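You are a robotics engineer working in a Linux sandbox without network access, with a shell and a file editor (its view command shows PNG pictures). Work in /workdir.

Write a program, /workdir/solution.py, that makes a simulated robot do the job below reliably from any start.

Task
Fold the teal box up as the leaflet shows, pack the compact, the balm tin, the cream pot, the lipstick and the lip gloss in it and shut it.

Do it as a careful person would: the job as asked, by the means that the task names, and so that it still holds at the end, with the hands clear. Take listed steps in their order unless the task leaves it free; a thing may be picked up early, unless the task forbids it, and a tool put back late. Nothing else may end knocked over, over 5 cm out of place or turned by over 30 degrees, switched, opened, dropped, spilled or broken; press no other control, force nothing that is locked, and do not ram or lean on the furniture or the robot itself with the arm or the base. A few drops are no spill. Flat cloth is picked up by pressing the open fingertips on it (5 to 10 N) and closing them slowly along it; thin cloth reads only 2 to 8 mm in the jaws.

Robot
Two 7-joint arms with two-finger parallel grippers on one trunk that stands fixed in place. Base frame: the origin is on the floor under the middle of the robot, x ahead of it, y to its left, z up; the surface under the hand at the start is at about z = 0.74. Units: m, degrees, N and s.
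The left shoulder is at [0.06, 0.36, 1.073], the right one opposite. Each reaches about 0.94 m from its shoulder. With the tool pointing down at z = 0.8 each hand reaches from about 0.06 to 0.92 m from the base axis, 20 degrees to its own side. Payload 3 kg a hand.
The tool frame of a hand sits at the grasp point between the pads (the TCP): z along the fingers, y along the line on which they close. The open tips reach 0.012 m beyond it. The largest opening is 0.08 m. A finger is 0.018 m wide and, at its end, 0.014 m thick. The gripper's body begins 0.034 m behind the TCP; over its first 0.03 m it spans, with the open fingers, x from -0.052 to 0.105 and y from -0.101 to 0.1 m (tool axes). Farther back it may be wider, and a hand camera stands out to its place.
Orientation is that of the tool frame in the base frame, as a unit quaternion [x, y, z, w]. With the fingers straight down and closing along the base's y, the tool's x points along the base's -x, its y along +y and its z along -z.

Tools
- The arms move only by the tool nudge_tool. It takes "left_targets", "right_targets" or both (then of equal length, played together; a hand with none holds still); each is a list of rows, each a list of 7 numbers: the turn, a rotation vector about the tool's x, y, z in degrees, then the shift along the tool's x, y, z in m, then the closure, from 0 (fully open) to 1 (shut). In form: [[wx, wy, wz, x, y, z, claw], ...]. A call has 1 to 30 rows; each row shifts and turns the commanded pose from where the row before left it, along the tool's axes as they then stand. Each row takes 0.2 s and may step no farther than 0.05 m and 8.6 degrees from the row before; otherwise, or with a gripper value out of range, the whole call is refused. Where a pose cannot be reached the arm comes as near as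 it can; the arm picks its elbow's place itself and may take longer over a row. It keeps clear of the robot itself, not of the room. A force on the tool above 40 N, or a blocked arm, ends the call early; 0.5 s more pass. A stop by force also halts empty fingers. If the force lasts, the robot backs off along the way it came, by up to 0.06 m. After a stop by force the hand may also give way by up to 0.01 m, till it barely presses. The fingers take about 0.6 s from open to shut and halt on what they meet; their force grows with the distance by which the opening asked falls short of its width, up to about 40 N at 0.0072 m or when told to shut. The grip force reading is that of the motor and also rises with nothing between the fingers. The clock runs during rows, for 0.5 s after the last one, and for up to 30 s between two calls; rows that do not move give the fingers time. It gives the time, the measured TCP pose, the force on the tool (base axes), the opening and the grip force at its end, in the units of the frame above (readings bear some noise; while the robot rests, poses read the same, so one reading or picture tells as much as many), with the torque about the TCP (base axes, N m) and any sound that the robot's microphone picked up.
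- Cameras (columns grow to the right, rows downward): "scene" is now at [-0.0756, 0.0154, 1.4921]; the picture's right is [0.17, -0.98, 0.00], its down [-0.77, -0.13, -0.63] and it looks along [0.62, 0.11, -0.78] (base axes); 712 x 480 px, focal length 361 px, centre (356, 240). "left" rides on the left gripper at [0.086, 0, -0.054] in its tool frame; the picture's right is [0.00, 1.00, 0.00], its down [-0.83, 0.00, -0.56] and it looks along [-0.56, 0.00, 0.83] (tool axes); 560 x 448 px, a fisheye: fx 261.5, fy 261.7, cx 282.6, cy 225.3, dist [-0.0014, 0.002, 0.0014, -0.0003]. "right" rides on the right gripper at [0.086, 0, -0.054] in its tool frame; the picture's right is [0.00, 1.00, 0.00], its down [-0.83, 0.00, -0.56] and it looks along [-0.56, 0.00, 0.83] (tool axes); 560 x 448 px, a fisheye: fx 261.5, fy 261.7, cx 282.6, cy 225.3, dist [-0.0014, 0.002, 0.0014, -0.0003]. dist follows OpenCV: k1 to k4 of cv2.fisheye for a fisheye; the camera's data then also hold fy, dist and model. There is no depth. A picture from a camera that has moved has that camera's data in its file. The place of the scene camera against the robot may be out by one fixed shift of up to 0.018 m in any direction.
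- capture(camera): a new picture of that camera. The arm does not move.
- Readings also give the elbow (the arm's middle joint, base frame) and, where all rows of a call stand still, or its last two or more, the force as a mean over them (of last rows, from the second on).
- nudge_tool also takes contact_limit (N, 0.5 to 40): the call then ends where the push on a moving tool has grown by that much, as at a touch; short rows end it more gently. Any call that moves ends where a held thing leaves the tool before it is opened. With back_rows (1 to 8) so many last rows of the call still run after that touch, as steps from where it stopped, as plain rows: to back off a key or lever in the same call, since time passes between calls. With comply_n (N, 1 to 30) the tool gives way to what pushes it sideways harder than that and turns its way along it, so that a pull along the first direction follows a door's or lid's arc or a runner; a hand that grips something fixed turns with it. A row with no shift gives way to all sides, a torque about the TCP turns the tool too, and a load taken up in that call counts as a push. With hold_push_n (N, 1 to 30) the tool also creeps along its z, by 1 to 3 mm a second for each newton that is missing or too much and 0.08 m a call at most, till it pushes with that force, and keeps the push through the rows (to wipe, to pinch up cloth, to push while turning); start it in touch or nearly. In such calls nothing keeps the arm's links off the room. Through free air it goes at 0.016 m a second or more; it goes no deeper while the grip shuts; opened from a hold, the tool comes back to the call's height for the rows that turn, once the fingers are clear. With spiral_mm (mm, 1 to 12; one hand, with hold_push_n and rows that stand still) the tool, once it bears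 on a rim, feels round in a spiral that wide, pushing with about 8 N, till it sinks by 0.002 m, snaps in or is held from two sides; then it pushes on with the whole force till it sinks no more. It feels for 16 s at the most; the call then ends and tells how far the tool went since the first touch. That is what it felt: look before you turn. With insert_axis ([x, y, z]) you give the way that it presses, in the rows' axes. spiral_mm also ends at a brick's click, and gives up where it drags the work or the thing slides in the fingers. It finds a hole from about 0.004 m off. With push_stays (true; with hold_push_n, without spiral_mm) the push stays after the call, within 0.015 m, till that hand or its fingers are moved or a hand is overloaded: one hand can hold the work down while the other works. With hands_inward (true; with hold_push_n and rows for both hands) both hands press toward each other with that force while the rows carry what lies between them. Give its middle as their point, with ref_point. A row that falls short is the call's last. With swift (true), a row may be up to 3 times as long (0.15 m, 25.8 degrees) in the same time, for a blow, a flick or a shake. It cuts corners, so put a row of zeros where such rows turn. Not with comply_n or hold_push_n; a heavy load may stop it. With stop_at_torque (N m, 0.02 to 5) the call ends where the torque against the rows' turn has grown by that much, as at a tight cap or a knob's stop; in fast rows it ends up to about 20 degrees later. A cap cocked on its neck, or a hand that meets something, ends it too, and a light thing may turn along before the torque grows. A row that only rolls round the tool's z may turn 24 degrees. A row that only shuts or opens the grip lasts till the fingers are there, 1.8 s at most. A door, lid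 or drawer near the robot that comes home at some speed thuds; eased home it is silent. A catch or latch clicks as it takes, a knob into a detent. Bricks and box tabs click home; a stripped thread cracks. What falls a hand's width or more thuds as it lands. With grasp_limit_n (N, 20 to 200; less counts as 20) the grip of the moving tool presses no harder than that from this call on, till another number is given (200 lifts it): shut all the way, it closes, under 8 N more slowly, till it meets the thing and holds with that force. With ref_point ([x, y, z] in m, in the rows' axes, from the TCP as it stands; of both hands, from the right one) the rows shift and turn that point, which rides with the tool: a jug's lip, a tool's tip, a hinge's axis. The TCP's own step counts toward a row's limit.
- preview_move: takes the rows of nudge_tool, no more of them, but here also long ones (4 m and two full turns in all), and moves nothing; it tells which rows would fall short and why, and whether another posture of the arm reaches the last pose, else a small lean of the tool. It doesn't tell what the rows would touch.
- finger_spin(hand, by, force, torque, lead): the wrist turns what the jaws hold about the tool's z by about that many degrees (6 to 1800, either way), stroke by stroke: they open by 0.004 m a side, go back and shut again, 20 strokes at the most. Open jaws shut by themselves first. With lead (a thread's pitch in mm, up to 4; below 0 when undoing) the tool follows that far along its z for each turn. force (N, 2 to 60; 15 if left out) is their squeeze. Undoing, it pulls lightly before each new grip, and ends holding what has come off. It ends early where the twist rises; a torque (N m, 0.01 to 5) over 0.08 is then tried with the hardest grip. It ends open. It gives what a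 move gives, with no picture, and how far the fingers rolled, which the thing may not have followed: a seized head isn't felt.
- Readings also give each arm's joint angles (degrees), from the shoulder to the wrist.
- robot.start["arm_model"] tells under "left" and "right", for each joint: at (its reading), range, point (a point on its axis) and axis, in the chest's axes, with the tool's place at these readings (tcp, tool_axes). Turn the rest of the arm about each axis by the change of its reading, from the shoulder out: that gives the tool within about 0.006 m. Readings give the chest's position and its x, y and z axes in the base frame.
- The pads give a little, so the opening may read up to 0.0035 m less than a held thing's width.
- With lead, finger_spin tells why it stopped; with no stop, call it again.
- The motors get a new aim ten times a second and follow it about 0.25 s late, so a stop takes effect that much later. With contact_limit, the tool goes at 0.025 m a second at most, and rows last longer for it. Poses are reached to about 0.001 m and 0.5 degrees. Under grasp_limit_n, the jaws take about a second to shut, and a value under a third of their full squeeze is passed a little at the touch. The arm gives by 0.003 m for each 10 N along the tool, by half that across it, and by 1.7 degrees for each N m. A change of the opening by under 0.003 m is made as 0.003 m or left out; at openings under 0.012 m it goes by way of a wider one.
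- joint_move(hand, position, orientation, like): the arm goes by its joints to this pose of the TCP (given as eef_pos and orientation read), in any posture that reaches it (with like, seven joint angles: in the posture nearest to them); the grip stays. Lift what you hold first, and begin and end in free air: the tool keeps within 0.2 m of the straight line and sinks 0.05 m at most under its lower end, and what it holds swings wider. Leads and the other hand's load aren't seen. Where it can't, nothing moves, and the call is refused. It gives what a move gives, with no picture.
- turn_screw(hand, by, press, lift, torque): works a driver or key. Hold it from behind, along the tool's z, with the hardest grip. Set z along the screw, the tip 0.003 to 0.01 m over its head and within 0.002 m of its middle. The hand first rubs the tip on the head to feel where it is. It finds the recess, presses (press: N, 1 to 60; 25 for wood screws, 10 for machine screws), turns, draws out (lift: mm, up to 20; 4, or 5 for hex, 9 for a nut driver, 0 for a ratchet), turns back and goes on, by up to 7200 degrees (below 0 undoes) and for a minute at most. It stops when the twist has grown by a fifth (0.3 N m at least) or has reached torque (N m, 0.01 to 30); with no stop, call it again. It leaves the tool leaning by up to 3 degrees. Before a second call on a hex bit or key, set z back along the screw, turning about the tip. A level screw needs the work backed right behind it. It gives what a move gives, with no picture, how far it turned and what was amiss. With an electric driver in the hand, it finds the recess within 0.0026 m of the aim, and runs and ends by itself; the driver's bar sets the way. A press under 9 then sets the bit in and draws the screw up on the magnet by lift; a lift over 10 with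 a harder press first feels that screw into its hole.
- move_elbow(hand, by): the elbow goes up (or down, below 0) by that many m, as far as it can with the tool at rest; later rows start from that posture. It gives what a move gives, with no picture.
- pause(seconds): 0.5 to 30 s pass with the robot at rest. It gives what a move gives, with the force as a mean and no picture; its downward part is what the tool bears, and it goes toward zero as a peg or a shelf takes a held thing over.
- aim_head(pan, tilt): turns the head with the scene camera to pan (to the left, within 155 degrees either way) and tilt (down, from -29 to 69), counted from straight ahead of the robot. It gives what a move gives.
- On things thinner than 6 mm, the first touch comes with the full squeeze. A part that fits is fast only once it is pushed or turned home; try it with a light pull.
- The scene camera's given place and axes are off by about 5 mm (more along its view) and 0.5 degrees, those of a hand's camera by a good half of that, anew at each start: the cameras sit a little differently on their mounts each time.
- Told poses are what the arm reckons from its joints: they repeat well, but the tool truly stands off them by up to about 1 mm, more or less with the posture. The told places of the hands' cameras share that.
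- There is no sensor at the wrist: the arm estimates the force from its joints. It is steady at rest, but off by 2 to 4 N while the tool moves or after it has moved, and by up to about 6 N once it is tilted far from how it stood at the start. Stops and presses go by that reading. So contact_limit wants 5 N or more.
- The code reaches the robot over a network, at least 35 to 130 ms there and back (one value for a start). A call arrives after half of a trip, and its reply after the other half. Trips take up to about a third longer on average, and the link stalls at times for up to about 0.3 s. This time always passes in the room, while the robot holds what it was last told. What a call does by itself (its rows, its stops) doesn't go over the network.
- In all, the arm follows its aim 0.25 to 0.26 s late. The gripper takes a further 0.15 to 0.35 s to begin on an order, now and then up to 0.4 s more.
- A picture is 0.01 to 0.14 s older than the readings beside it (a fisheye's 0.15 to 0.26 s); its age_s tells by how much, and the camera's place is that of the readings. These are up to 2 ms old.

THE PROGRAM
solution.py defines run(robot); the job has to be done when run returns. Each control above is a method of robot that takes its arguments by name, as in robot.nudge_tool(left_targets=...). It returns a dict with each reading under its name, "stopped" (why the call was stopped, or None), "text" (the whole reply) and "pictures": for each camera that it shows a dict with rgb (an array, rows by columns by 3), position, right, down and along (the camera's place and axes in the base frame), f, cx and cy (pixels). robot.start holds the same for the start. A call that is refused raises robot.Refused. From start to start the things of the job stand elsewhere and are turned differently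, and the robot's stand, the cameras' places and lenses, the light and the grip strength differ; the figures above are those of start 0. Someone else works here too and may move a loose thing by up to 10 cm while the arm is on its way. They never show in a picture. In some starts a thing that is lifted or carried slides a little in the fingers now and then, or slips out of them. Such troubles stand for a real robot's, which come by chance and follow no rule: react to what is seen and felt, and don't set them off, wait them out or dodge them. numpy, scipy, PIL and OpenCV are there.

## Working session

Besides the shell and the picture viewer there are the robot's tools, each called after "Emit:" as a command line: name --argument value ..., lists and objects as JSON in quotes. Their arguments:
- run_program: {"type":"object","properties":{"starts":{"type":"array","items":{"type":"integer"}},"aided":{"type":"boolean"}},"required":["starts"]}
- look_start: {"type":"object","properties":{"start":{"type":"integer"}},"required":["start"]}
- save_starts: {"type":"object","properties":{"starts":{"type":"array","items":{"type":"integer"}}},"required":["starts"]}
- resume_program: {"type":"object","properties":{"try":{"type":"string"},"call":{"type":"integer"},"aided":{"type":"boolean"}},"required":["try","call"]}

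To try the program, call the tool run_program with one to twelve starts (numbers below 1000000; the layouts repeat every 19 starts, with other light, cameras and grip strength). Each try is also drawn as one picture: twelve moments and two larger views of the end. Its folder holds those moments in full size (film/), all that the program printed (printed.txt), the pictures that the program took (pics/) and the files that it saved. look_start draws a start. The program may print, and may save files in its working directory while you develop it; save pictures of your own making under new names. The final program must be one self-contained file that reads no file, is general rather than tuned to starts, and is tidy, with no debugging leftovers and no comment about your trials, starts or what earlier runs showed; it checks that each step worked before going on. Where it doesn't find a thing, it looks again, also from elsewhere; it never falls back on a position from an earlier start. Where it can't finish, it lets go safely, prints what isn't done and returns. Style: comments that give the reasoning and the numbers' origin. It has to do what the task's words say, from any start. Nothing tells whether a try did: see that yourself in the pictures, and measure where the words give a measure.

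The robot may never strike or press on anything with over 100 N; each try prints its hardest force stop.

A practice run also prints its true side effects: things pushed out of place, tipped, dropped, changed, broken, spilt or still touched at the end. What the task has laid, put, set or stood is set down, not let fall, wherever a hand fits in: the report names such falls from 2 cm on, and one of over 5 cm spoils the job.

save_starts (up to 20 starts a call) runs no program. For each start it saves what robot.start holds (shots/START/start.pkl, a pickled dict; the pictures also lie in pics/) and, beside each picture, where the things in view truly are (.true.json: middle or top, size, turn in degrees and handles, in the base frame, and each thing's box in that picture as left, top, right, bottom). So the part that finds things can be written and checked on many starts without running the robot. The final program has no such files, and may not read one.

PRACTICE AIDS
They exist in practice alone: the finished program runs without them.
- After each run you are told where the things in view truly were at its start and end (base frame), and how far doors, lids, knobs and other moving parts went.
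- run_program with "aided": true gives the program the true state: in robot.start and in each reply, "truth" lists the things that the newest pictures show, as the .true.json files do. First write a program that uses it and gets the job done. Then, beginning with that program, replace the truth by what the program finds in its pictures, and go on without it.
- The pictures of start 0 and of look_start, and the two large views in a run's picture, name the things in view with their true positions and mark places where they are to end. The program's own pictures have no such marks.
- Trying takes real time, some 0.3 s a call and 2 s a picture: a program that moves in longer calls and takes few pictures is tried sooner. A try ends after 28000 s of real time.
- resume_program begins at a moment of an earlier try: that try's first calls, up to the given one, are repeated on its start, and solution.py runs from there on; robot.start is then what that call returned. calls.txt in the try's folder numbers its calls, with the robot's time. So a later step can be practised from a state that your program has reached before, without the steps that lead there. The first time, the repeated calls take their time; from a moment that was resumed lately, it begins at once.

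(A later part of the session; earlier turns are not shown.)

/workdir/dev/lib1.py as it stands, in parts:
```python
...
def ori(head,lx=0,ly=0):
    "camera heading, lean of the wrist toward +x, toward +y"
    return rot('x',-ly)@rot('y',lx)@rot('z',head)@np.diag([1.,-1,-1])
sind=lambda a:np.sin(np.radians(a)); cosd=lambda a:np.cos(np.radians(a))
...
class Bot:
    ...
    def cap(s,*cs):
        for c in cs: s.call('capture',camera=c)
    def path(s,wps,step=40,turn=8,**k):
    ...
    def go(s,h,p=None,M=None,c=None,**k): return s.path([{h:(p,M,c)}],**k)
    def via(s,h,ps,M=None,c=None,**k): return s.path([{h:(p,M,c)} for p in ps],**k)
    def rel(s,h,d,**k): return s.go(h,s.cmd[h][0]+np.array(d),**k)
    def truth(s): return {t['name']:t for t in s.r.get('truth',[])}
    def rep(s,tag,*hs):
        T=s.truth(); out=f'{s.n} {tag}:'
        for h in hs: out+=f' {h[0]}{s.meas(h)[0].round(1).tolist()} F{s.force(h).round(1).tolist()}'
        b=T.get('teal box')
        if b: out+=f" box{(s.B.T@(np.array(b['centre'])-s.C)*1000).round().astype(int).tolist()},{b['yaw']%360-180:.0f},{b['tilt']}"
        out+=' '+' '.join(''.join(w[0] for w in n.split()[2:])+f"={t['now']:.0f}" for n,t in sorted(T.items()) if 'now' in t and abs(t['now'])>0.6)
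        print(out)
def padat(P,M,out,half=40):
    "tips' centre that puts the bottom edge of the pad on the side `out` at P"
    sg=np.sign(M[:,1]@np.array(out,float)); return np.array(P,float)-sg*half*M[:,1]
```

Emit:
run_program --starts '[8,9,6,2]' --aided true

```text
start 8: the program ran to its end; ended at 50 s after 29 calls; force stops 0; side effects: flat box is still touched; flat box inner is still touched; picture: runs/011_start8/film.png
truly, at the start (base frame, m): teal box middle [0.488, -0.094, 0.749], turned -180.0 degrees; compact middle [0.451, 0.294, 0.757], turned -150.0 degrees; teal box inside top [0.488, -0.095, 0.75], turned -180.0 degrees; balm tin middle [0.592, 0.193, 0.757], turned 131.0 degrees; cream pot middle [0.704, 0.191, 0.752], turned -139.0 degrees; lipstick middle [0.478, 0.139, 0.758], turned 148.0 degrees; lip gloss middle [0.34, 0.106, 0.757], turned -112.0 degrees; kit board middle [0.48, -0.105, 0.744], turned -90.0 degrees; teal box front wall middle [0.488, 0.007, 0.749], turned to -0.0 degrees (shut 90.0, open 0.0); teal box left side middle [0.615, -0.094, 0.749], turned to 0.0 degrees (shut 90.0, open 0.0); teal box back wall middle [0.488, -0.194, 0.749], turned to -0.0 degrees (shut 90.0, open 0.0); teal box wall top middle [0.488, 0.035, 0.749], turned to -0.0 degrees (shut 90.0, open 0.0); teal box left front ear middle [0.615, 0.008, 0.749], turned to -0.0 degrees (shut 90.0, open 0.0); teal box left back ear middle [0.615, -0.194, 0.749], turned to 0.0 degrees (shut 90.0, open 0.0); teal box inner wall middle [0.488, 0.063, 0.749], turned to -0.0 degrees (shut 90.0, open 0.0); teal box right side middle [0.361, -0.094, 0.749], turned to 0.0 degrees (shut 90.0, open 0.0)
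truly, at the end (base frame, m): teal box middle [0.488, -0.094, 0.749], turned 180.0 degrees; compact middle [0.451, 0.294, 0.757], turned -150.0 degrees; teal box inside top [0.488, -0.095, 0.75], turned 180.0 degrees; balm tin middle [0.592, 0.193, 0.757], turned 131.0 degrees; cream pot middle [0.704, 0.191, 0.752], turned -139.0 degrees; lipstick middle [0.478, 0.139, 0.758], turned 148.0 degrees; lip gloss middle [0.34, 0.106, 0.757], turned -112.0 degrees; teal box front wall middle [0.489, 0.007, 0.749], turned to 0.0 degrees (shut 90.0, open 0.0); teal box wall top middle [0.489, 0.035, 0.749], turned to -0.1 degrees (shut 90.0, open 0.0); teal box inner wall middle [0.489, 0.063, 0.749], turned to 0.1 degrees (shut 90.0, open 0.0); teal box left side middle [0.615, -0.095, 0.749], turned to 0.0 degrees (shut 90.0, open 0.0); teal box left back ear middle [0.614, -0.195, 0.749], turned to 0.0 degrees (shut 90.0, open 0.0); kit board middle [0.48, -0.105, 0.744], turned -90.0 degrees; teal box left front ear middle [0.615, 0.007, 0.749], turned to 0.0 degrees (shut 90.0, open 0.0); teal box right front ear middle [0.362, 0.008, 0.749], turned to 0.0 degrees (shut 90.0, open 0.0); teal box back wall middle [0.487, -0.195, 0.749], turned to 0.0 degrees (shut 90.0, open 0.0)
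truly, parts that move: teal box front wall turns from 90 (shut) to 0 (open) degrees: -0 at the start, -0 to -0 on the way, 0 at the end; teal box left side turns from 90 (shut) to 0 (open) degrees: 0 at the start, 0 to 0.1 on the way, 0 at the end; teal box back wall turns from 90 (shut) to 0 (open) degrees: -0 at the start, -0 to -0 on the way, 0 at the end; teal box wall top turns from 90 (shut) to 0 (open) degrees: -0 at the start, -0.1 to -0 on the way, -0.1 at the end; teal box left front ear turns from 90 (shut) to 0 (open) degrees: -0 at the start, -0 to -0 on the way, 0 at the end; teal box left back ear turns from 90 (shut) to 0 (open) degrees: 0 at the start, 0 to 0 on the way, 0 at the end; teal box inner wall turns from 90 (shut) to 0 (open) degrees: -0 at the start, -0 to 0.1 on the way, 0.1 at the end; teal box right side turns from 90 (shut) to 0 (open) degrees: 0 at the start, 0 to 0 on the way, 0 at the end
2 pin: l[0.2, 104.1, 3.0] F[-5.5, 3.8, 15.6] box[0, 0, 1],0,0 
4 down: r[-119.6, -44.7, 2.3] F[1.4, -3.2, 5.1] box[0, 0, 1],0,0 
5 edge: r[-112.9, -44.7, 2.0] F[-6.4, -2.1, 7.1] box[0, 0, 1],0,0 
6 30: r[-103.0, -44.7, 28.1] F[0.7, -0.0, 0.6] box[2, 0, 1],0,0 
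7 70: r[-77.8, -45.3, 50.4] F[0.1, -0.5, 0.0] box[2, 0, 1],0,0 
8 90: r[-62.7, -44.6, 43.7] F[-0.4, -1.1, -1.0] box[2, 0, 1],0,0 
9 free: box[2, 0, 1],0,0 
10 110: r[-48.4, -45.0, 42.4] F[0.8, -1.4, 0.2] box[2, 0, 1],0,0 
11 free: box[2, 0, 1],0,0 
12 125: r[-38.3, -45.2, 38.1] F[1.2, -0.8, -1.6] box[2, 0, 1],0,0 
13 free: box[2, 0, 1],0,0 
16 down: r[119.0, -45.1, 1.9] F[1.3, -0.7, 1.4] box[2, 0, 1],0,0 
17 edge: r[111.9, -46.7, 2.1] F[8.9, -1.9, -0.6] box[0, 0, 1],0,0 
18 30: r[102.7, -45.1, 27.9] F[0.2, -1.8, 0.2] box[0, 0, 1],0,0 
19 70: r[77.7, -44.7, 50.9] F[0.8, -1.2, 0.3] box[0, 0, 1],0,0 
20 90: r[61.5, -45.3, 43.4] F[1.1, -0.2, -0.1] box[0, 0, 1],0,0 
21 free: box[0, 0, 1],0,0 
22 110: r[47.3, -44.6, 42.8] F[1.1, -0.3, -0.5] box[0, 0, 1],0,0 
23 free: box[0, 0, 1],0,0 
24 125: r[38.6, -45.3, 38.7] F[1.5, -1.7, 0.9] box[0, 0, 1],0,0 
25 free: box[0, 0, 1],0,0 
29 end: l[0.7, 103.5, 3.0] F[-1.6, 2.0, 13.4] box[0, 0, 1],0,0

start 9: the program ran to its end; ended at 50 s after 29 calls; force stops 0; side effects: flat box is still touched; flat box inner is still touched; picture: runs/011_start9/film.png
truly, at the start (base frame, m): teal box middle [0.488, -0.044, 0.749], turned -180.0 degrees; compact middle [0.456, 0.353, 0.757], turned 180.0 degrees; teal box inside top [0.488, -0.045, 0.75], turned -180.0 degrees; balm tin middle [0.444, 0.242, 0.757], turned -58.0 degrees; cream pot middle [0.616, 0.184, 0.76], turned -85.0 degrees; lipstick middle [0.471, 0.163, 0.758], turned 9.0 degrees; lip gloss middle [0.35, 0.203, 0.757], turned -26.0 degrees; teal box left side middle [0.615, -0.044, 0.749], turned to 0.0 degrees (shut 90.0, open 0.0); teal box left front ear middle [0.615, 0.058, 0.749], turned to -0.0 degrees (shut 90.0, open 0.0); kit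 board middle [0.48, -0.055, 0.744], turned -90.0 degrees; teal box front wall middle [0.488, 0.057, 0.749], turned to -0.0 degrees (shut 90.0, open 0.0); teal box wall top middle [0.488, 0.085, 0.749], turned to -0.0 degrees (shut 90.0, open 0.0); teal box left back ear middle [0.615, -0.144, 0.749], turned to 0.0 degrees (shut 90.0, open 0.0); teal box back wall middle [0.488, -0.144, 0.749], turned to -0.0 degrees (shut 90.0, open 0.0); teal box inner wall middle [0.488, 0.113, 0.749], turned to -0.0 degrees (shut 90.0, open 0.0); teal box right side middle [0.361, -0.044, 0.749], turned to 0.0 degrees (shut 90.0, open 0.0)
truly, at the end (base frame, m): teal box middle [0.488, -0.044, 0.749], turned 180.0 degrees; compact middle [0.456, 0.353, 0.757], turned 180.0 degrees; teal box inside top [0.488, -0.045, 0.75], turned 180.0 degrees; balm tin middle [0.444, 0.242, 0.757], turned -58.0 degrees; cream pot middle [0.616, 0.184, 0.76], turned -85.0 degrees; lipstick middle [0.471, 0.163, 0.758], turned 9.0 degrees; lip gloss middle [0.35, 0.203, 0.757], turned -26.0 degrees; teal box front wall middle [0.489, 0.057, 0.749], turned to 0.0 degrees (shut 90.0, open 0.0); teal box wall top middle [0.489, 0.085, 0.749], turned to -0.1 degrees (shut 90.0, open 0.0); teal box inner wall middle [0.489, 0.113, 0.749], turned to 0.2 degrees (shut 90.0, open 0.0); teal box left side middle [0.615, -0.045, 0.752], turned to 6.1 degrees (shut 90.0, open 0.0); teal box left back ear middle [0.614, -0.145, 0.752], turned to 0.0 degrees (shut 90.0, open 0.0); kit board middle [0.48, -0.055, 0.744], turned -90.0 degrees; teal box left front ear middle [0.615, 0.057, 0.752], turned to 0.0 degrees (shut 90.0, open 0.0); teal box right front ear middle [0.362, 0.058, 0.749], turned to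 0.0 degrees (shut 90.0, open 0.0); teal box back wall middle [0.487, -0.145, 0.749], turned to -0.0 degrees (shut 90.0, open 0.0)
truly, parts that move: teal box left side turns from 90 (shut) to 0 (open) degrees: 0 at the start, 0 to 6.1 on the way, 6.1 at the end; teal box left front ear turns from 90 (shut) to 0 (open) degrees: -0 at the start, -0 to -0 on the way, 0 at the end; teal box front wall turns from 90 (shut) to 0 (open) degrees: -0 at the start, -0 to -0 on the way, 0 at the end; teal box wall top turns from 90 (shut) to 0 (open) degrees: -0 at the start, -0.1 to -0 on the way, -0.1 at the end; teal box left back ear turns from 90 (shut) to 0 (open) degrees: 0 at the start, 0 to 0 on the way, 0 at the end; teal box back wall turns from 90 (shut) to 0 (open) degrees: -0 at the start, -0 to -0 on the way, -0 at the end; teal box inner wall turns from 90 (shut) to 0 (open) degrees: -0 at the start, -0 to 0.2 on the way, 0.2 at the end; teal box right side turns from 90 (shut) to 0 (open) degrees: 0 at the start, 0 to 0.9 on the way, 0.9 at the end
2 pin: l[0.4, 104.9, 3.5] F[-5.3, 2.6, 16.4] box[0, 0, 1],0,0 
4 down: r[-119.7, -45.9, 1.9] F[-1.5, -3.8, 3.6] box[0, 0, 1],0,0 
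5 edge: r[-112.6, -45.8, 1.7] F[-8.1, -0.8, 5.7] box[0, 0, 1],0,0 
6 30: r[-103.8, -46.2, 28.0] F[0.2, -0.3, 1.2] box[1, 0, 1],0,0 rs=1
7 70: r[-77.8, -45.4, 50.6] F[-0.5, -0.2, 1.7] box[1, 0, 1],0,0 rs=1
8 90: r[-61.8, -45.3, 43.8] F[-0.8, -0.4, -0.6] box[1, 0, 1],0,0 rs=1
9 free: box[1, 0, 1],0,0 rs=1
10 110: r[-48.3, -45.4, 42.5] F[-0.1, -0.3, -0.1] box[1, 0, 1],0,0 rs=1
11 free: box[1, 0, 1],0,0 rs=1
12 125: r[-37.9, -45.3, 37.5] F[0.6, -0.8, 0.8] box[1, 0, 1],0,0 rs=1
13 free: box[1, 0, 1],0,0 rs=1
16 down: r[119.2, -46.1, 2.0] F[-0.6, 0.2, 3.0] box[1, 0, 1],0,0 
17 edge: r[112.7, -46.6, 2.1] F[8.7, -1.2, -0.2] box[0, 0, 1],0,0 
18 30: r[102.4, -45.5, 27.4] F[1.4, 0.4, -0.3] box[0, 0, 1],0,0 ls=6
19 70: r[77.3, -45.0, 50.5] F[-0.2, -1.4, 1.0] box[0, 0, 1],0,0 ls=6
20 90: r[61.7, -45.4, 43.6] F[0.7, -0.5, 0.3] box[0, 0, 1],0,0 ls=6
21 free: box[0, 0, 1],0,0 ls=6
22 110: r[46.9, -45.8, 42.9] F[-0.5, -0.7, 0.3] box[0, 0, 1],0,0 ls=6
23 free: box[0, 0, 1],0,0 ls=6
24 125: r[37.6, -45.8, 37.9] F[2.1, -1.5, 1.7] box[0, 0, 1],0,0 ls=6
25 free: box[0, 0, 1],0,0 ls=6
29 end: l[1.1, 104.3, 3.4] F[-3.8, 0.8, 14.9] box[0, 0, 1],0,0 ls=6

start 6: the program ran to its end; ended at 49 s after 29 calls; force stops 0; side effects: flat box is still touched; flat box inner is still touched; picture: runs/011_start6/film.png
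truly, at the start (base frame, m): teal box middle [0.638, -0.144, 0.749], turned -180.0 degrees; compact middle [0.734, 0.107, 0.757], turned -66.0 degrees; teal box inside top [0.638, -0.145, 0.75], turned -180.0 degrees; balm tin middle [0.85, 0.175, 0.749], turned -155.0 degrees; cream pot middle [0.644, 0.188, 0.76], turned -36.0 degrees; lipstick middle [0.771, 0.266, 0.758], turned 73.0 degrees; lip gloss middle [0.509, 0.221, 0.757], turned 168.0 degrees; kit board middle [0.63, -0.155, 0.744], turned -90.0 degrees; teal box back wall middle [0.638, -0.244, 0.749], turned to -0.0 degrees (shut 90.0, open 0.0); teal box left side middle [0.765, -0.144, 0.749], turned to 0.0 degrees (shut 90.0, open 0.0); teal box front wall middle [0.638, -0.043, 0.749], turned to -0.0 degrees (shut 90.0, open 0.0); teal box wall top middle [0.638, -0.014, 0.749], turned to -0.0 degrees (shut 90.0, open 0.0); teal box left back ear middle [0.765, -0.243, 0.749], turned to 0.0 degrees (shut 90.0, open 0.0); teal box right side middle [0.511, -0.144, 0.749], turned to 0.0 degrees (shut 90.0, open 0.0); teal box left front ear middle [0.765, -0.042, 0.749], turned to -0.0 degrees (shut 90.0, open 0.0); teal box inner wall middle [0.638, 0.013, 0.749], turned to -0.0 degrees (shut 90.0, open 0.0)
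truly, at the end (base frame, m): teal box middle [0.637, -0.144, 0.749], turned 179.0 degrees; compact middle [0.734, 0.107, 0.757], turned -66.0 degrees; teal box inside top [0.637, -0.145, 0.75], turned 179.0 degrees; balm tin middle [0.85, 0.175, 0.749], turned -155.0 degrees; cream pot middle [0.644, 0.188, 0.76], turned -36.0 degrees; lipstick middle [0.771, 0.266, 0.758], turned 73.0 degrees; lip gloss middle [0.509, 0.221, 0.757], turned 168.0 degrees; teal box front wall middle [0.638, -0.043, 0.749], turned to 0.0 degrees (shut 90.0, open 0.0); teal box wall top middle [0.639, -0.015, 0.749], turned to -0.1 degrees (shut 90.0, open 0.0); teal box inner wall middle [0.639, 0.013, 0.749], turned to 0.1 degrees (shut 90.0, open 0.0); teal box left side middle [0.764, -0.145, 0.751], turned to 5.1 degrees (shut 90.0, open 0.0); teal box left back ear middle [0.763, -0.245, 0.751], turned to 0.0 degrees (shut 90.0, open 0.0); kit board middle [0.63, -0.155, 0.744], turned -90.0 degrees; teal box left front ear middle [0.765, -0.044, 0.751], turned to 0.0 degrees (shut 90.0, open 0.0); teal box right front ear middle [0.512, -0.041, 0.749], turned to 0.0 degrees (shut 90.0, open 0.0); teal box back wall middle [0.636, -0.245, 0.749], turned to -0.0 degrees (shut 90.0, open 0.0)
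truly, parts that move: teal box back wall turns from 90 (shut) to 0 (open) degrees: -0 at the start, -0 to -0 on the way, -0 at the end; teal box left side turns from 90 (shut) to 0 (open) degrees: 0 at the start, 0 to 5.1 on the way, 5.1 at the end; teal box front wall turns from 90 (shut) to 0 (open) degrees: -0 at the start, -0 to -0 on the way, 0 at the end; teal box wall top turns from 90 (shut) to 0 (open) degrees: -0 at the start, -0.1 to -0 on the way, -0.1 at the end; teal box left back ear turns from 90 (shut) to 0 (open) degrees: 0 at the start, 0 to 0 on the way, 0 at the end; teal box right side turns from 90 (shut) to 0 (open) degrees: 0 at the start, 0 to 1 on the way, 1 at the end; teal box left front ear turns from 90 (shut) to 0 (open) degrees: -0 at the start, -0 to -0 on the way, 0 at the end; teal box inner wall turns from 90 (shut) to 0 (open) degrees: -0 at the start, -0 to 0.1 on the way, 0.1 at the end
2 pin: l[0.4, 104.6, 3.0] F[-5.9, 4.0, 13.0] box[0, 0, 1],0,0 
4 down: r[-119.6, -44.8, 2.5] F[-0.7, 1.1, 5.3] box[0, 0, 1],0,0 
5 edge: r[-112.1, -44.6, 1.9] F[-9.0, 0.8, 7.0] box[0, 0, 1],0,0 
6 30: r[-103.3, -44.9, 27.7] F[-2.1, 0.9, -0.8] box[2, 0, 1],0,0 rs=1
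7 70: r[-78.3, -44.7, 50.3] F[-0.9, 0.5, 0.5] box[2, 0, 1],0,0 rs=1
8 90: r[-62.7, -45.4, 43.7] F[-1.2, 0.5, 1.2] box[2, 0, 1],0,0 rs=1
9 free: box[2, 0, 1],0,0 rs=1
10 110: r[-47.9, -45.2, 42.5] F[-1.3, -0.5, 1.0] box[2, 0, 1],0,0 rs=1
11 free: box[2, 0, 1],0,0 rs=1
12 125: r[-38.3, -45.3, 37.4] F[-1.6, 0.4, 1.5] box[2, 0, 1],0,0 rs=1
13 free: box[2, 0, 1],0,0 rs=1
16 down: r[119.3, -45.0, 2.1] F[1.0, 0.1, 3.4] box[2, 0, 1],0,0 
17 edge: r[112.4, -46.6, 2.0] F[9.0, -0.2, 1.8] box[0, 0, 1],0,0 
18 30: r[102.8, -45.2, 27.4] F[-0.9, -0.5, -1.4] box[-1, 0, 1],-1,0 ls=5
19 70: r[77.4, -45.4, 50.7] F[0.3, 0.7, -1.0] box[-1, 0, 1],-1,0 ls=5
20 90: r[61.6, -45.1, 44.0] F[1.2, 0.9, 0.1] box[-1, 0, 1],-1,0 ls=5
21 free: box[-1, 0, 1],-1,0 ls=5
22 110: r[47.3, -45.1, 43.1] F[0.5, 0.4, 0.0] box[-1, 0, 1],-1,0 ls=5
23 free: box[-1, 0, 1],-1,0 ls=5
24 125: r[37.7, -46.1, 38.3] F[3.7, -1.6, 1.8] box[-1, 0, 1],-1,0 ls=5
25 free: box[-1, 0, 1],-1,0 ls=5
29 end: l[1.3, 103.9, 3.2] F[-2.4, 0.8, 12.4] box[-1, 0, 1],-1,0 ls=5

start 2: the program ran to its end; ended at 48 s after 29 calls; force stops 0; side effects: flat box is still touched; flat box inner is still touched; picture: runs/011_start2/film.png
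truly, at the start (base frame, m): teal box middle [0.438, -0.194, 0.749], turned -180.0 degrees; compact middle [0.607, 0.061, 0.756], turned -42.0 degrees; teal box inside top [0.438, -0.195, 0.75], turned -180.0 degrees; balm tin middle [0.588, 0.212, 0.757], turned -53.0 degrees; cream pot middle [0.34, 0.065, 0.76], turned 15.0 degrees; lipstick middle [0.398, 0.132, 0.758], turned 103.0 degrees; lip gloss middle [0.261, 0.067, 0.757], turned 90.0 degrees; teal box left side middle [0.565, -0.194, 0.749], turned to 0.0 degrees (shut 90.0, open 0.0); teal box left back ear middle [0.565, -0.294, 0.749], turned to 0.0 degrees (shut 90.0, open 0.0); flat box leaflet middle [0.802, -0.098, 0.873], turned -82.0 degrees; teal box left front ear middle [0.565, -0.092, 0.749], turned to -0.0 degrees (shut 90.0, open 0.0); teal box left lid wing middle [0.556, -0.395, 0.749], turned to 0.0 degrees (shut 90.0, open 0.0); teal box back wall middle [0.438, -0.295, 0.749], turned to -0.0 degrees (shut 90.0, open 0.0); kit board middle [0.43, -0.205, 0.744], turned -90.0 degrees; teal box front wall middle [0.438, -0.093, 0.749], turned to -0.0 degrees (shut 90.0, open 0.0); teal box wall top middle [0.438, -0.065, 0.749], turned to 0.0 degrees (shut 90.0, open 0.0)
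truly, at the end (base frame, m): teal box middle [0.439, -0.195, 0.749], turned 180.0 degrees; compact middle [0.608, 0.061, 0.756], turned -42.0 degrees; teal box inside top [0.439, -0.196, 0.75], turned 180.0 degrees; balm tin middle [0.588, 0.212, 0.757], turned -53.0 degrees; cream pot middle [0.34, 0.065, 0.76], turned 15.0 degrees; lipstick middle [0.398, 0.132, 0.758], turned 103.0 degrees; lip gloss middle [0.261, 0.067, 0.757], turned 90.0 degrees; teal box front wall middle [0.439, -0.094, 0.749], turned to 0.0 degrees (shut 90.0, open 0.0); teal box wall top middle [0.439, -0.065, 0.749], turned to -0.1 degrees (shut 90.0, open 0.0); teal box inner wall middle [0.439, -0.038, 0.749], turned to 0.1 degrees (shut 90.0, open 0.0); kit board middle [0.43, -0.205, 0.744], turned -90.0 degrees; teal box left front ear middle [0.565, -0.093, 0.749], turned to 0.0 degrees (shut 90.0, open 0.0); teal box right front ear middle [0.312, -0.093, 0.749], turned to 0.0 degrees (shut 90.0, open 0.0); teal box left side middle [0.566, -0.195, 0.749], turned to 0.0 degrees (shut 90.0, open 0.0); teal box right side middle [0.312, -0.195, 0.749], turned to 0.0 degrees (shut 90.0, open 0.0); teal box back wall middle [0.439, -0.295, 0.749], turned to -0.0 degrees (shut 90.0, open 0.0)
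truly, parts that move: teal box left side turns from 90 (shut) to 0 (open) degrees: 0 at the start, 0 to 0 on the way, 0 at the end; teal box left back ear turns from 90 (shut) to 0 (open) degrees: 0 at the start, 0 to 0 on the way, -0 at the end; teal box left front ear turns from 90 (shut) to 0 (open) degrees: -0 at the start, -0 to -0 on the way, 0 at the end; teal box left lid wing turns from 90 (shut) to 0 (open) degrees: 0 at the start, 0 to 0 on the way, 0 at the end; teal box back wall turns from 90 (shut) to 0 (open) degrees: -0 at the start, -0 to -0 on the way, -0 at the end; teal box front wall turns from 90 (shut) to 0 (open) degrees: -0 at the start, -0 to -0 on the way, 0 at the end; teal box wall top turns from 90 (shut) to 0 (open) degrees: 0 at the start, -0.1 to 0 on the way, -0.1 at the end; teal box inner wall turns from 90 (shut) to 0 (open) degrees: 0 at the start, 0 to 0.1 on the way, 0.1 at the end
[240.0, -180.0]"]
10 110: r[-37.4, -102.5, 187.0] F[-0.9, -0.5, 0.3] box[0, 0, 1],0,0 
   ! off 11 right [ 10.1 -57.3 144.7] 1.4 ["right joints allow a turn about the tool's z of: [240.0, -170.0]"]
11 free: box[0, 0, 1],0,0 
   ! off 12 right [ 10.2 -57.1 144. ] 1.5 ["right joints allow a turn about the tool's z of: [240.0, -180.0]"]
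12 125: r[-27.6, -102.2, 181.7] F[-0.4, 1.1, 1.0] box[0, 0, 1],0,0 
   ! off 13 right [ 10.1 -57.3 145.3] 1.4 ["right joints allow a turn about the tool's z of: [240.0, -170.0]"]
13 free: box[0, 0, 1],0,0 
   ! off 14 right [ 11.1 -56.9 145.6] 1.5 ["right joints allow a turn about the tool's z of: [240.0, -180.0]"]
   ! off 15 right [  9.5 -56.9 139.9] 1.3 ["right joints allow a turn about the tool's z of: [190.0, -170.0]"]
16 down: r[128.5, -101.9, 140.6] F[-0.0, -1.3, -0.3] box[0, 0, 1],0,0 
   ! off 17 right [  9.3 -57.  140.4] 1.3 ["right joints allow a turn about the tool's z of: [190.0, -170.0]"]
17 edge: r[118.8, -102.0, 141.1] F[0.1, -1.1, -0.6] box[0, 0, 1],0,0 
   ! off 18 right [  9.4 -57.2 140.7] 1.3 ["right joints allow a turn about the tool's z of: [190.0, -170.0]"]
18 30: r[112.5, -102.2, 168.4] F[0.5, -1.1, -1.0] box[0, 0, 1],0,0 
   ! off 19 right [ 10.1 -57.6 141.2] 1.3 ["right joints allow a turn about the tool's z of: [200.0, -170.0]"]
19 70: r[87.8, -102.6, 191.8] F[-0.4, -0.6, 0.5] box[0, 0, 1],0,0 
   ! off 20 right [ 10.5 -57.5 142.1] 1.2 ["right joints allow a turn about the tool's z of: [190.0, -170.0]"]
20 90: r[72.5, -102.5, 185.8] F[0.2, -0.4, 0.1] box[1, 0, 1],0,0 
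   ! off 21 right [  9.2 -57.1 140.3] 1.4 ["right joints allow a turn about the tool's z of: [190.0, -170.0]"]
21 free: box[1, 0, 1],0,0 
   ! off 22 right [ 10.  -57.6 141.9] 1.2 ["right joints allow a turn about the tool's z of: [190.0, -170.0]"]
22 110: r[57.6, -102.6, 184.5] F[-0.9, 0.3, 0.2] box[1, 0, 1],0,0 
   ! off 23 right [ 10.4 -57.2 140. ] 1.4 ["right joints allow a turn about the tool's z of: [190.0, -170.0]"]
23 free: box[1, 0, 1],0,0 
   ! off 24 right [ 10.2 -57.3 142. ] 1.2 ["right joints allow a turn about the tool's z of: [190.0, -170.0]"]
24 125: r[47.9, -102.3, 179.7] F[-0.3, -0.1, -0.1] box[1, -1, 1],0,0 
   ! off 25 right [ 10.1 -57.4 140.1] 1.4 ["right joints allow a turn about the tool's z of: [190.0, -170.0]"]
25 free: box[1, -1, 1],0,0 
   ! off 26 right [ 11.5 -57.3 140.6] 1.2 ["right joints allow a turn about the tool's z of: [240.0, -170.0]"]
29 end: l[1.5, 103.9, 2.6] F[-3.9, 3.9, 15.8] box[1, -1, 1],0,0
```

```bash
cd /workdir; ls -l --time-style=full-iso runs/011*/printed.txt runs/011*/solution.py | cut -c30-
```

```text
 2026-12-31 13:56:42.694917806 +0000 runs/011_start2/printed.txt
 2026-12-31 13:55:08.887505739 +0000 runs/011_start2/solution.py
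 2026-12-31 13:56:45.466917907 +0000 runs/011_start6/printed.txt
 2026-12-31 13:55:10.129163135 +0000 runs/011_start6/solution.py
 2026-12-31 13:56:46.967543093 +0000 runs/011_start8/printed.txt
 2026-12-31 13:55:10.141726884 +0000 runs/011_start8/solution.py
 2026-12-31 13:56:46.978917962 +0000 runs/011_start9/printed.txt
 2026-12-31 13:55:10.250851078 +0000 runs/011_start9/solution.py
```

```bash
cd /workdir; cat >> dev/lib1.py <<'E'
def print(*a):
    with open('log.txt','a') as f: f.write(' '.join(map(str,a))+'\n')
E
cat dev/lib1.py > solution.py; cat >> solution.py <<'E'
def run(robot):
    b=Bot(robot)
    v={-94:0,-44:1,-144:2,-77:3}[round(b.C[1]*1000)]
    b.path([{L:([0,105,150],ori(180,8),0),R:([-60,-100,200],ori(-90),0)}])
    b.path([{L:([0,105,20],)},{L:([0,105,6],),'step':6},{L:([0,105,-5],),'step':1.5}]); b.rep('pin',L)
    name,lean,c=[('pad',1.6,0),('back',-3,1),('pad',1.6,0),('back',-3,1)][v]
    grow=[0,0,4,4][v]
    print(name,grow)
    for s in (-1,-1):
        M=ori(-90,lean*s); y=-45; x0=(b.truth()['teal box']['centre'][0]-b.C[0])*1000
        P=lambda u,z:padat([x0+s*(101+u),y,z],M,[s,0,0],40 if c==0 else -13.5)
        b.path([{R:(P(60,80),M,c)},{R:(P(60,20),)},{R:(P(59,4),),'step':6},{R:(P(58,-1.5),),'step':1.2}]); b.cap(R); b.rep('down',R)
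        b.go(R,P(49,-1.5),step=1.5); b.rep('edge',R)
        tip=lambda a:P(52*cosd(a)-3-grow*min(a,30)/30,52*sind(a))
        for a in (0,2,4,8,12,16,20,25,30):
            b.go(R,tip(a)); b.rep(f'{a}',R,L)
        b.rel(R,[-15,0,0],step=2); b.rep('free',R,L)
        b.via(R,[P(60,40),P(35 if c else 20,40),P(35 if c else 20,6)],step=10); b.go(R,P(35 if c else 20,0),step=1.5);b.rel(R,[0,0,40]); b.rep('flat')
E
```

```text
(no output)
```

Emit:
run_program --starts '[8,9,6,14]' --aided true

```text
start 8: the program ran to its end; ended at 46 s after 34 calls; force stops 1, the hardest at 40 N; side effects: flat box is still touched; flat box inner is still touched; picture: runs/012_start8/film.png
truly, at the start (base frame, m): teal box middle [0.488, -0.094, 0.749], turned -180.0 degrees; compact middle [0.451, 0.294, 0.757], turned -150.0 degrees; teal box inside top [0.488, -0.095, 0.75], turned -180.0 degrees; balm tin middle [0.592, 0.193, 0.757], turned 131.0 degrees; cream pot middle [0.704, 0.191, 0.752], turned -139.0 degrees; lipstick middle [0.478, 0.139, 0.758], turned 148.0 degrees; lip gloss middle [0.34, 0.106, 0.757], turned -112.0 degrees; kit board middle [0.48, -0.105, 0.744], turned -90.0 degrees; teal box front wall middle [0.488, 0.007, 0.749], turned to -0.0 degrees (shut 90.0, open 0.0); teal box left side middle [0.615, -0.094, 0.749], turned to 0.0 degrees (shut 90.0, open 0.0); teal box back wall middle [0.488, -0.194, 0.749], turned to -0.0 degrees (shut 90.0, open 0.0); teal box wall top middle [0.488, 0.035, 0.749], turned to -0.0 degrees (shut 90.0, open 0.0); teal box left front ear middle [0.615, 0.008, 0.749], turned to -0.0 degrees (shut 90.0, open 0.0); teal box left back ear middle [0.615, -0.194, 0.749], turned to 0.0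 degrees (shut 90.0, open 0.0); teal box inner wall middle [0.488, 0.063, 0.749], turned to -0.0 degrees (shut 90.0, open 0.0); teal box right side middle [0.361, -0.094, 0.749], turned to 0.0 degrees (shut 90.0, open 0.0)
truly, at the end (base frame, m): teal box middle [0.494, -0.094, 0.749], turned -179.0 degrees; compact middle [0.451, 0.294, 0.757], turned -150.0 degrees; teal box inside top [0.494, -0.095, 0.75], turned -179.0 degrees; balm tin middle [0.592, 0.193, 0.757], turned 131.0 degrees; cream pot middle [0.704, 0.191, 0.752], turned -139.0 degrees; lipstick middle [0.478, 0.139, 0.758], turned 148.0 degrees; lip gloss middle [0.34, 0.106, 0.757], turned -112.0 degrees; teal box front wall middle [0.493, 0.007, 0.749], turned to 0.0 degrees (shut 90.0, open 0.0); teal box wall top middle [0.492, 0.035, 0.749], turned to -0.0 degrees (shut 90.0, open 0.0); teal box inner wall middle [0.492, 0.063, 0.749], turned to 0.0 degrees (shut 90.0, open 0.0); teal box right side middle [0.367, -0.095, 0.749], turned to 0.0 degrees (shut 90.0, open 0.0); teal box right back ear middle [0.368, -0.195, 0.749], turned to 0.0 degrees (shut 90.0, open 0.0); kit board middle [0.48, -0.105, 0.744], turned -90.0 degrees; teal box back wall middle [0.495, -0.195, 0.749], turned to -0.0 degrees (shut 90.0, open 0.0); teal box right front ear middle [0.366, 0.006, 0.749], turned to 0.0 degrees (shut 90.0, open 0.0); teal box left front ear middle [0.619, 0.009, 0.749], turned to 0.0 degrees (shut 90.0, open 0.0)
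truly, parts that move: teal box front wall turns from 90 (shut) to 0 (open) degrees: -0 at the start, -0 to -0 on the way, 0 at the end; teal box left side turns from 90 (shut) to 0 (open) degrees: 0 at the start, 0 to 0 on the way, 0 at the end; teal box back wall turns from 90 (shut) to 0 (open) degrees: -0 at the start, -0 to -0 on the way, -0 at the end; teal box wall top turns from 90 (shut) to 0 (open) degrees: -0 at the start, -0.2 to -0 on the way, -0 at the end; teal box left front ear turns from 90 (shut) to 0 (open) degrees: -0 at the start, -0 to -0 on the way, 0 at the end; teal box left back ear turns from 90 (shut) to 0 (open) degrees: 0 at the start, 0 to 0 on the way, 0 at the end; teal box inner wall turns from 90 (shut) to 0 (open) degrees: -0 at the start, -0 to 0.2 on the way, 0 at the end; teal box right side turns from 90 (shut) to 0 (open) degrees: 0 at the start, 0 to 6.1 on the way, 0 at the end

start 9: the program ran to its end; ended at 45 s after 34 calls; force stops 1, the hardest at 40 N; side effects: flat box is still touched; flat box inner is still touched; picture: runs/012_start9/film.png
truly, at the start (base frame, m): teal box middle [0.488, -0.044, 0.749], turned -180.0 degrees; compact middle [0.456, 0.353, 0.757], turned 180.0 degrees; teal box inside top [0.488, -0.045, 0.75], turned -180.0 degrees; balm tin middle [0.444, 0.242, 0.757], turned -58.0 degrees; cream pot middle [0.616, 0.184, 0.76], turned -85.0 degrees; lipstick middle [0.471, 0.163, 0.758], turned 9.0 degrees; lip gloss middle [0.35, 0.203, 0.757], turned -26.0 degrees; teal box left side middle [0.615, -0.044, 0.749], turned to 0.0 degrees (shut 90.0, open 0.0); teal box left front ear middle [0.615, 0.058, 0.749], turned to -0.0 degrees (shut 90.0, open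 0.0); kit board middle [0.48, -0.055, 0.744], turned -90.0 degrees; teal box front wall middle [0.488, 0.057, 0.749], turned to -0.0 degrees (shut 90.0, open 0.0); teal box wall top middle [0.488, 0.085, 0.749], turned to -0.0 degrees (shut 90.0, open 0.0); teal box left back ear middle [0.615, -0.144, 0.749], turned to 0.0 degrees (shut 90.0, open 0.0); teal box back wall middle [0.488, -0.144, 0.749], turned to -0.0 degrees (shut 90.0, open 0.0); teal box inner wall middle [0.488, 0.113, 0.749], turned to -0.0 degrees (shut 90.0, open 0.0); teal box right side middle [0.361, -0.044, 0.749], turned to 0.0 degrees (shut 90.0, open 0.0)
truly, at the end (base frame, m): teal box middle [0.496, -0.043, 0.749], turned -179.0 degrees; compact middle [0.456, 0.353, 0.757], turned 180.0 degrees; teal box inside top [0.496, -0.045, 0.75], turned -179.0 degrees; balm tin middle [0.444, 0.242, 0.757], turned -58.0 degrees; cream pot middle [0.616, 0.184, 0.76], turned -85.0 degrees; lipstick middle [0.471, 0.163, 0.758], turned 9.0 degrees; lip gloss middle [0.35, 0.203, 0.757], turned -26.0 degrees; teal box front wall middle [0.494, 0.057, 0.749], turned to 0.0 degrees (shut 90.0, open 0.0); teal box wall top middle [0.493, 0.086, 0.749], turned to -0.0 degrees (shut 90.0, open 0.0); teal box inner wall middle [0.492, 0.114, 0.749], turned to 0.0 degrees (shut 90.0, open 0.0); teal box right side middle [0.369, -0.046, 0.751], turned to 3.4 degrees (shut 90.0, open 0.0); teal box right back ear middle [0.371, -0.146, 0.751], turned to 0.0 degrees (shut 90.0, open 0.0); kit board middle [0.48, -0.055, 0.744], turned -90.0 degrees; teal box right front ear middle [0.367, 0.055, 0.751], turned to 1.2 degrees (shut 90.0, open 0.0); teal box left front ear middle [0.62, 0.061, 0.75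], turned to 1.1 degrees (shut 90.0, open 0.0); teal box left side middle [0.623, -0.041, 0.749], turned to 0.0 degrees (shut 90.0, open 0.0)
truly, parts that move: teal box left side turns from 90 (shut) to 0 (open) degrees: 0 at the start, 0 to 0 on the way, 0 at the end; teal box left front ear turns from 90 (shut) to 0 (open) degrees: -0 at the start, -0 to 2.5 on the way, 1.1 at the end; teal box front wall turns from 90 (shut) to 0 (open) degrees: -0 at the start, -0 to 2.6 on the way, 0 at the end; teal box wall top turns from 90 (shut) to 0 (open) degrees: -0 at the start, -0.1 to -0 on the way, -0 at the end; teal box left back ear turns from 90 (shut) to 0 (open) degrees: 0 at the start, 0 to 0 on the way, 0 at the end; teal box back wall turns from 90 (shut) to 0 (open) degrees: -0 at the start, -0 to -0 on the way, -0 at the end; teal box inner wall turns from 90 (shut) to 0 (open) degrees: -0 at the start, -0 to 0.1 on the way, 0 at the end; teal box right side turns from 90 (shut) to 0 (open) degrees: 0 at the start, 0 to 19.8 on the way, 3.4 at the end

start 6: the program ran to its end; ended at 44 s after 34 calls; force stops 0; side effects: flat box is still touched; flat box inner is still touched; picture: runs/012_start6/film.png
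truly, at the start (base frame, m): teal box middle [0.638, -0.144, 0.749], turned -180.0 degrees; compact middle [0.734, 0.107, 0.757], turned -66.0 degrees; teal box inside top [0.638, -0.145, 0.75], turned -180.0 degrees; balm tin middle [0.85, 0.175, 0.749], turned -155.0 degrees; cream pot middle [0.644, 0.188, 0.76], turned -36.0 degrees; lipstick middle [0.771, 0.266, 0.758], turned 73.0 degrees; lip gloss middle [0.509, 0.221, 0.757], turned 168.0 degrees; kit board middle [0.63, -0.155, 0.744], turned -90.0 degrees; teal box back wall middle [0.638, -0.244, 0.749], turned to -0.0 degrees (shut 90.0, open 0.0); teal box left side middle [0.765, -0.144, 0.749], turned to 0.0 degrees (shut 90.0, open 0.0); teal box front wall middle [0.638, -0.043, 0.749], turned to -0.0 degrees (shut 90.0, open 0.0); teal box wall top middle [0.638, -0.014, 0.749], turned to -0.0 degrees (shut 90.0, open 0.0); teal box left back ear middle [0.765, -0.243, 0.749], turned to 0.0 degrees (shut 90.0, open 0.0); teal box right side middle [0.511, -0.144, 0.749], turned to 0.0 degrees (shut 90.0, open 0.0); teal box left front ear middle [0.765, -0.042, 0.749], turned to -0.0 degrees (shut 90.0, open 0.0); teal box inner wall middle [0.638, 0.013, 0.749], turned to -0.0 degrees (shut 90.0, open 0.0)
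truly, at the end (base frame, m): teal box middle [0.642, -0.145, 0.749], turned -179.0 degrees; compact middle [0.734, 0.107, 0.757], turned -66.0 degrees; teal box inside top [0.642, -0.146, 0.75], turned -179.0 degrees; balm tin middle [0.85, 0.175, 0.749], turned -155.0 degrees; cream pot middle [0.644, 0.188, 0.76], turned -36.0 degrees; lipstick middle [0.771, 0.266, 0.758], turned 73.0 degrees; lip gloss middle [0.509, 0.221, 0.757], turned 168.0 degrees; teal box front wall middle [0.64, -0.044, 0.749], turned to 0.0 degrees (shut 90.0, open 0.0); teal box wall top middle [0.64, -0.015, 0.749], turned to -0.1 degrees (shut 90.0, open 0.0); teal box inner wall middle [0.64, 0.012, 0.749], turned to 0.1 degrees (shut 90.0, open 0.0); teal box right side middle [0.515, -0.146, 0.749], turned to 0.0 degrees (shut 90.0, open 0.0); teal box right back ear middle [0.516, -0.246, 0.749], turned to 0.0 degrees (shut 90.0, open 0.0); kit board middle [0.63, -0.155, 0.744], turned -90.0 degrees; teal box back wall middle [0.643, -0.245, 0.749], turned to 0.0 degrees (shut 90.0, open 0.0); teal box left front ear middle [0.767, -0.041, 0.749], turned to 0.0 degrees (shut 90.0, open 0.0); teal box right front ear middle [0.514, -0.045, 0.749], turned to 0.0 degrees (shut 90.0, open 0.0)
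truly, parts that move: teal box back wall turns from 90 (shut) to 0 (open) degrees: -0 at the start, -0 to -0 on the way, 0 at the end; teal box left side turns from 90 (shut) to 0 (open) degrees: 0 at the start, 0 to 0 on the way, 0 at the end; teal box front wall turns from 90 (shut) to 0 (open) degrees: -0 at the start, -0 to -0 on the way, 0 at the end; teal box wall top turns from 90 (shut) to 0 (open) degrees: -0 at the start, -0.1 to -0 on the way, -0.1 at the end; teal box left back ear turns from 90 (shut) to 0 (open) degrees: 0 at the start, 0 to 0 on the way, 0 at the end; teal box right side turns from 90 (shut) to 0 (open) degrees: 0 at the start, 0 to 9.5 on the way, 0 at the end; teal box left front ear turns from 90 (shut) to 0 (open) degrees: -0 at the start, -0 to -0 on the way, 0 at the end; teal box inner wall turns from 90 (shut) to 0 (open) degrees: -0 at the start, -0 to 0.1 on the way, 0.1 at the end

start 14: the program ran to its end; ended at 45 s after 34 calls; force stops 0; side effects: flat box is still touched; flat box inner is still touched; picture: runs/012_start14/film.png
truly, at the start (base frame, m): teal box middle [0.489, -0.077, 0.749], turned -180.0 degrees; compact middle [0.444, 0.291, 0.757], turned 5.0 degrees; teal box inside top [0.489, -0.078, 0.75], turned -180.0 degrees; balm tin middle [0.523, 0.303, 0.757], turned -83.0 degrees; cream pot middle [0.615, 0.211, 0.76], turned -13.0 degrees; lipstick middle [0.553, 0.14, 0.758], turned 172.0 degrees; lip gloss middle [0.363, 0.182, 0.757], turned 9.0 degrees; teal box right side middle [0.362, -0.077, 0.749], turned to 0.0 degrees (shut 90.0, open 0.0); teal box right front ear middle [0.362, 0.024, 0.749], turned to -0.0 degrees (shut 90.0, open 0.0); kit board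 middle [0.481, -0.088, 0.744], turned -90.0 degrees; teal box front wall middle [0.489, 0.024, 0.749], turned to -0.0 degrees (shut 90.0, open 0.0); teal box wall top middle [0.489, 0.052, 0.749], turned to -0.0 degrees (shut 90.0, open 0.0); teal box right back ear middle [0.363, -0.177, 0.749], turned to 0.0 degrees (shut 90.0, open 0.0); teal box inner wall middle [0.489, 0.08, 0.749], turned to -0.0 degrees (shut 90.0, open 0.0); teal box back wall middle [0.489, -0.178, 0.749], turned to -0.0 degrees (shut 90.0, open 0.0); teal t-shirt middle [0.797, 0.418, 0.784], its own corners (two of the hem, then the upper outer ends) [[0.703, 0.409, 0.744], [0.807, 0.437, 0.742], [0.716, 0.289, 0.752], [0.728, 0.477, 0.741]], the middle of its top edge [0.907, 0.385, 0.744], 12% lying open
truly, at the end (base frame, m): teal box middle [0.492, -0.078, 0.749], turned -179.0 degrees; compact middle [0.444, 0.291, 0.757], turned 5.0 degrees; teal box inside top [0.492, -0.079, 0.75], turned -179.0 degrees; balm tin middle [0.523, 0.303, 0.757], turned -83.0 degrees; cream pot middle [0.615, 0.211, 0.76], turned -13.0 degrees; lipstick middle [0.553, 0.14, 0.758], turned 172.0 degrees; lip gloss middle [0.363, 0.181, 0.757], turned 9.0 degrees; teal box front wall middle [0.491, 0.023, 0.749], turned to 0.0 degrees (shut 90.0, open 0.0); teal box wall top middle [0.491, 0.051, 0.749], turned to -0.2 degrees (shut 90.0, open 0.0); teal box inner wall middle [0.49, 0.079, 0.749], turned to 0.2 degrees (shut 90.0, open 0.0); teal box right side middle [0.365, -0.079, 0.753], turned to 8.8 degrees (shut 90.0, open 0.0); teal box right back ear middle [0.367, -0.179, 0.753], turned to 0.0 degrees (shut 90.0, open 0.0); kit board middle [0.482, -0.088, 0.744], turned -90.0 degrees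; teal box left front ear middle [0.618, 0.025, 0.749], turned to 0.0 degrees (shut 90.0, open 0.0); teal box right front ear middle [0.364, 0.022, 0.753], turned to 0.0 degrees (shut 90.0, open 0.0); teal box left side middle [0.619, -0.077, 0.749], turned to 0.0 degrees (shut 90.0, open 0.0)
truly, parts that move: teal box right side turns from 90 (shut) to 0 (open) degrees: 0 at the start, 0 to 38.7 on the way, 8.8 at the end; teal box right front ear turns from 90 (shut) to 0 (open) degrees: -0 at the start, -0 to -0 on the way, 0 at the end; teal box front wall turns from 90 (shut) to 0 (open) degrees: -0 at the start, -0 to -0 on the way, 0 at the end; teal box wall top turns from 90 (shut) to 0 (open) degrees: -0 at the start, -0.2 to -0 on the way, -0.2 at the end; teal box right back ear turns from 90 (shut) to 0 (open) degrees: 0 at the start, 0 to 0 on the way, 0 at the end; teal box inner wall turns from 90 (shut) to 0 (open) degrees: -0 at the start, -0 to 0.2 on the way, 0.2 at the end; teal box back wall turns from 90 (shut) to 0 (open) degrees: -0 at the start, -0 to -0 on the way, 0 at the end; teal box left front ear turns from 90 (shut) to 0 (open) degrees: -0 at the start, -0 to -0 on the way, 0 at the end
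```

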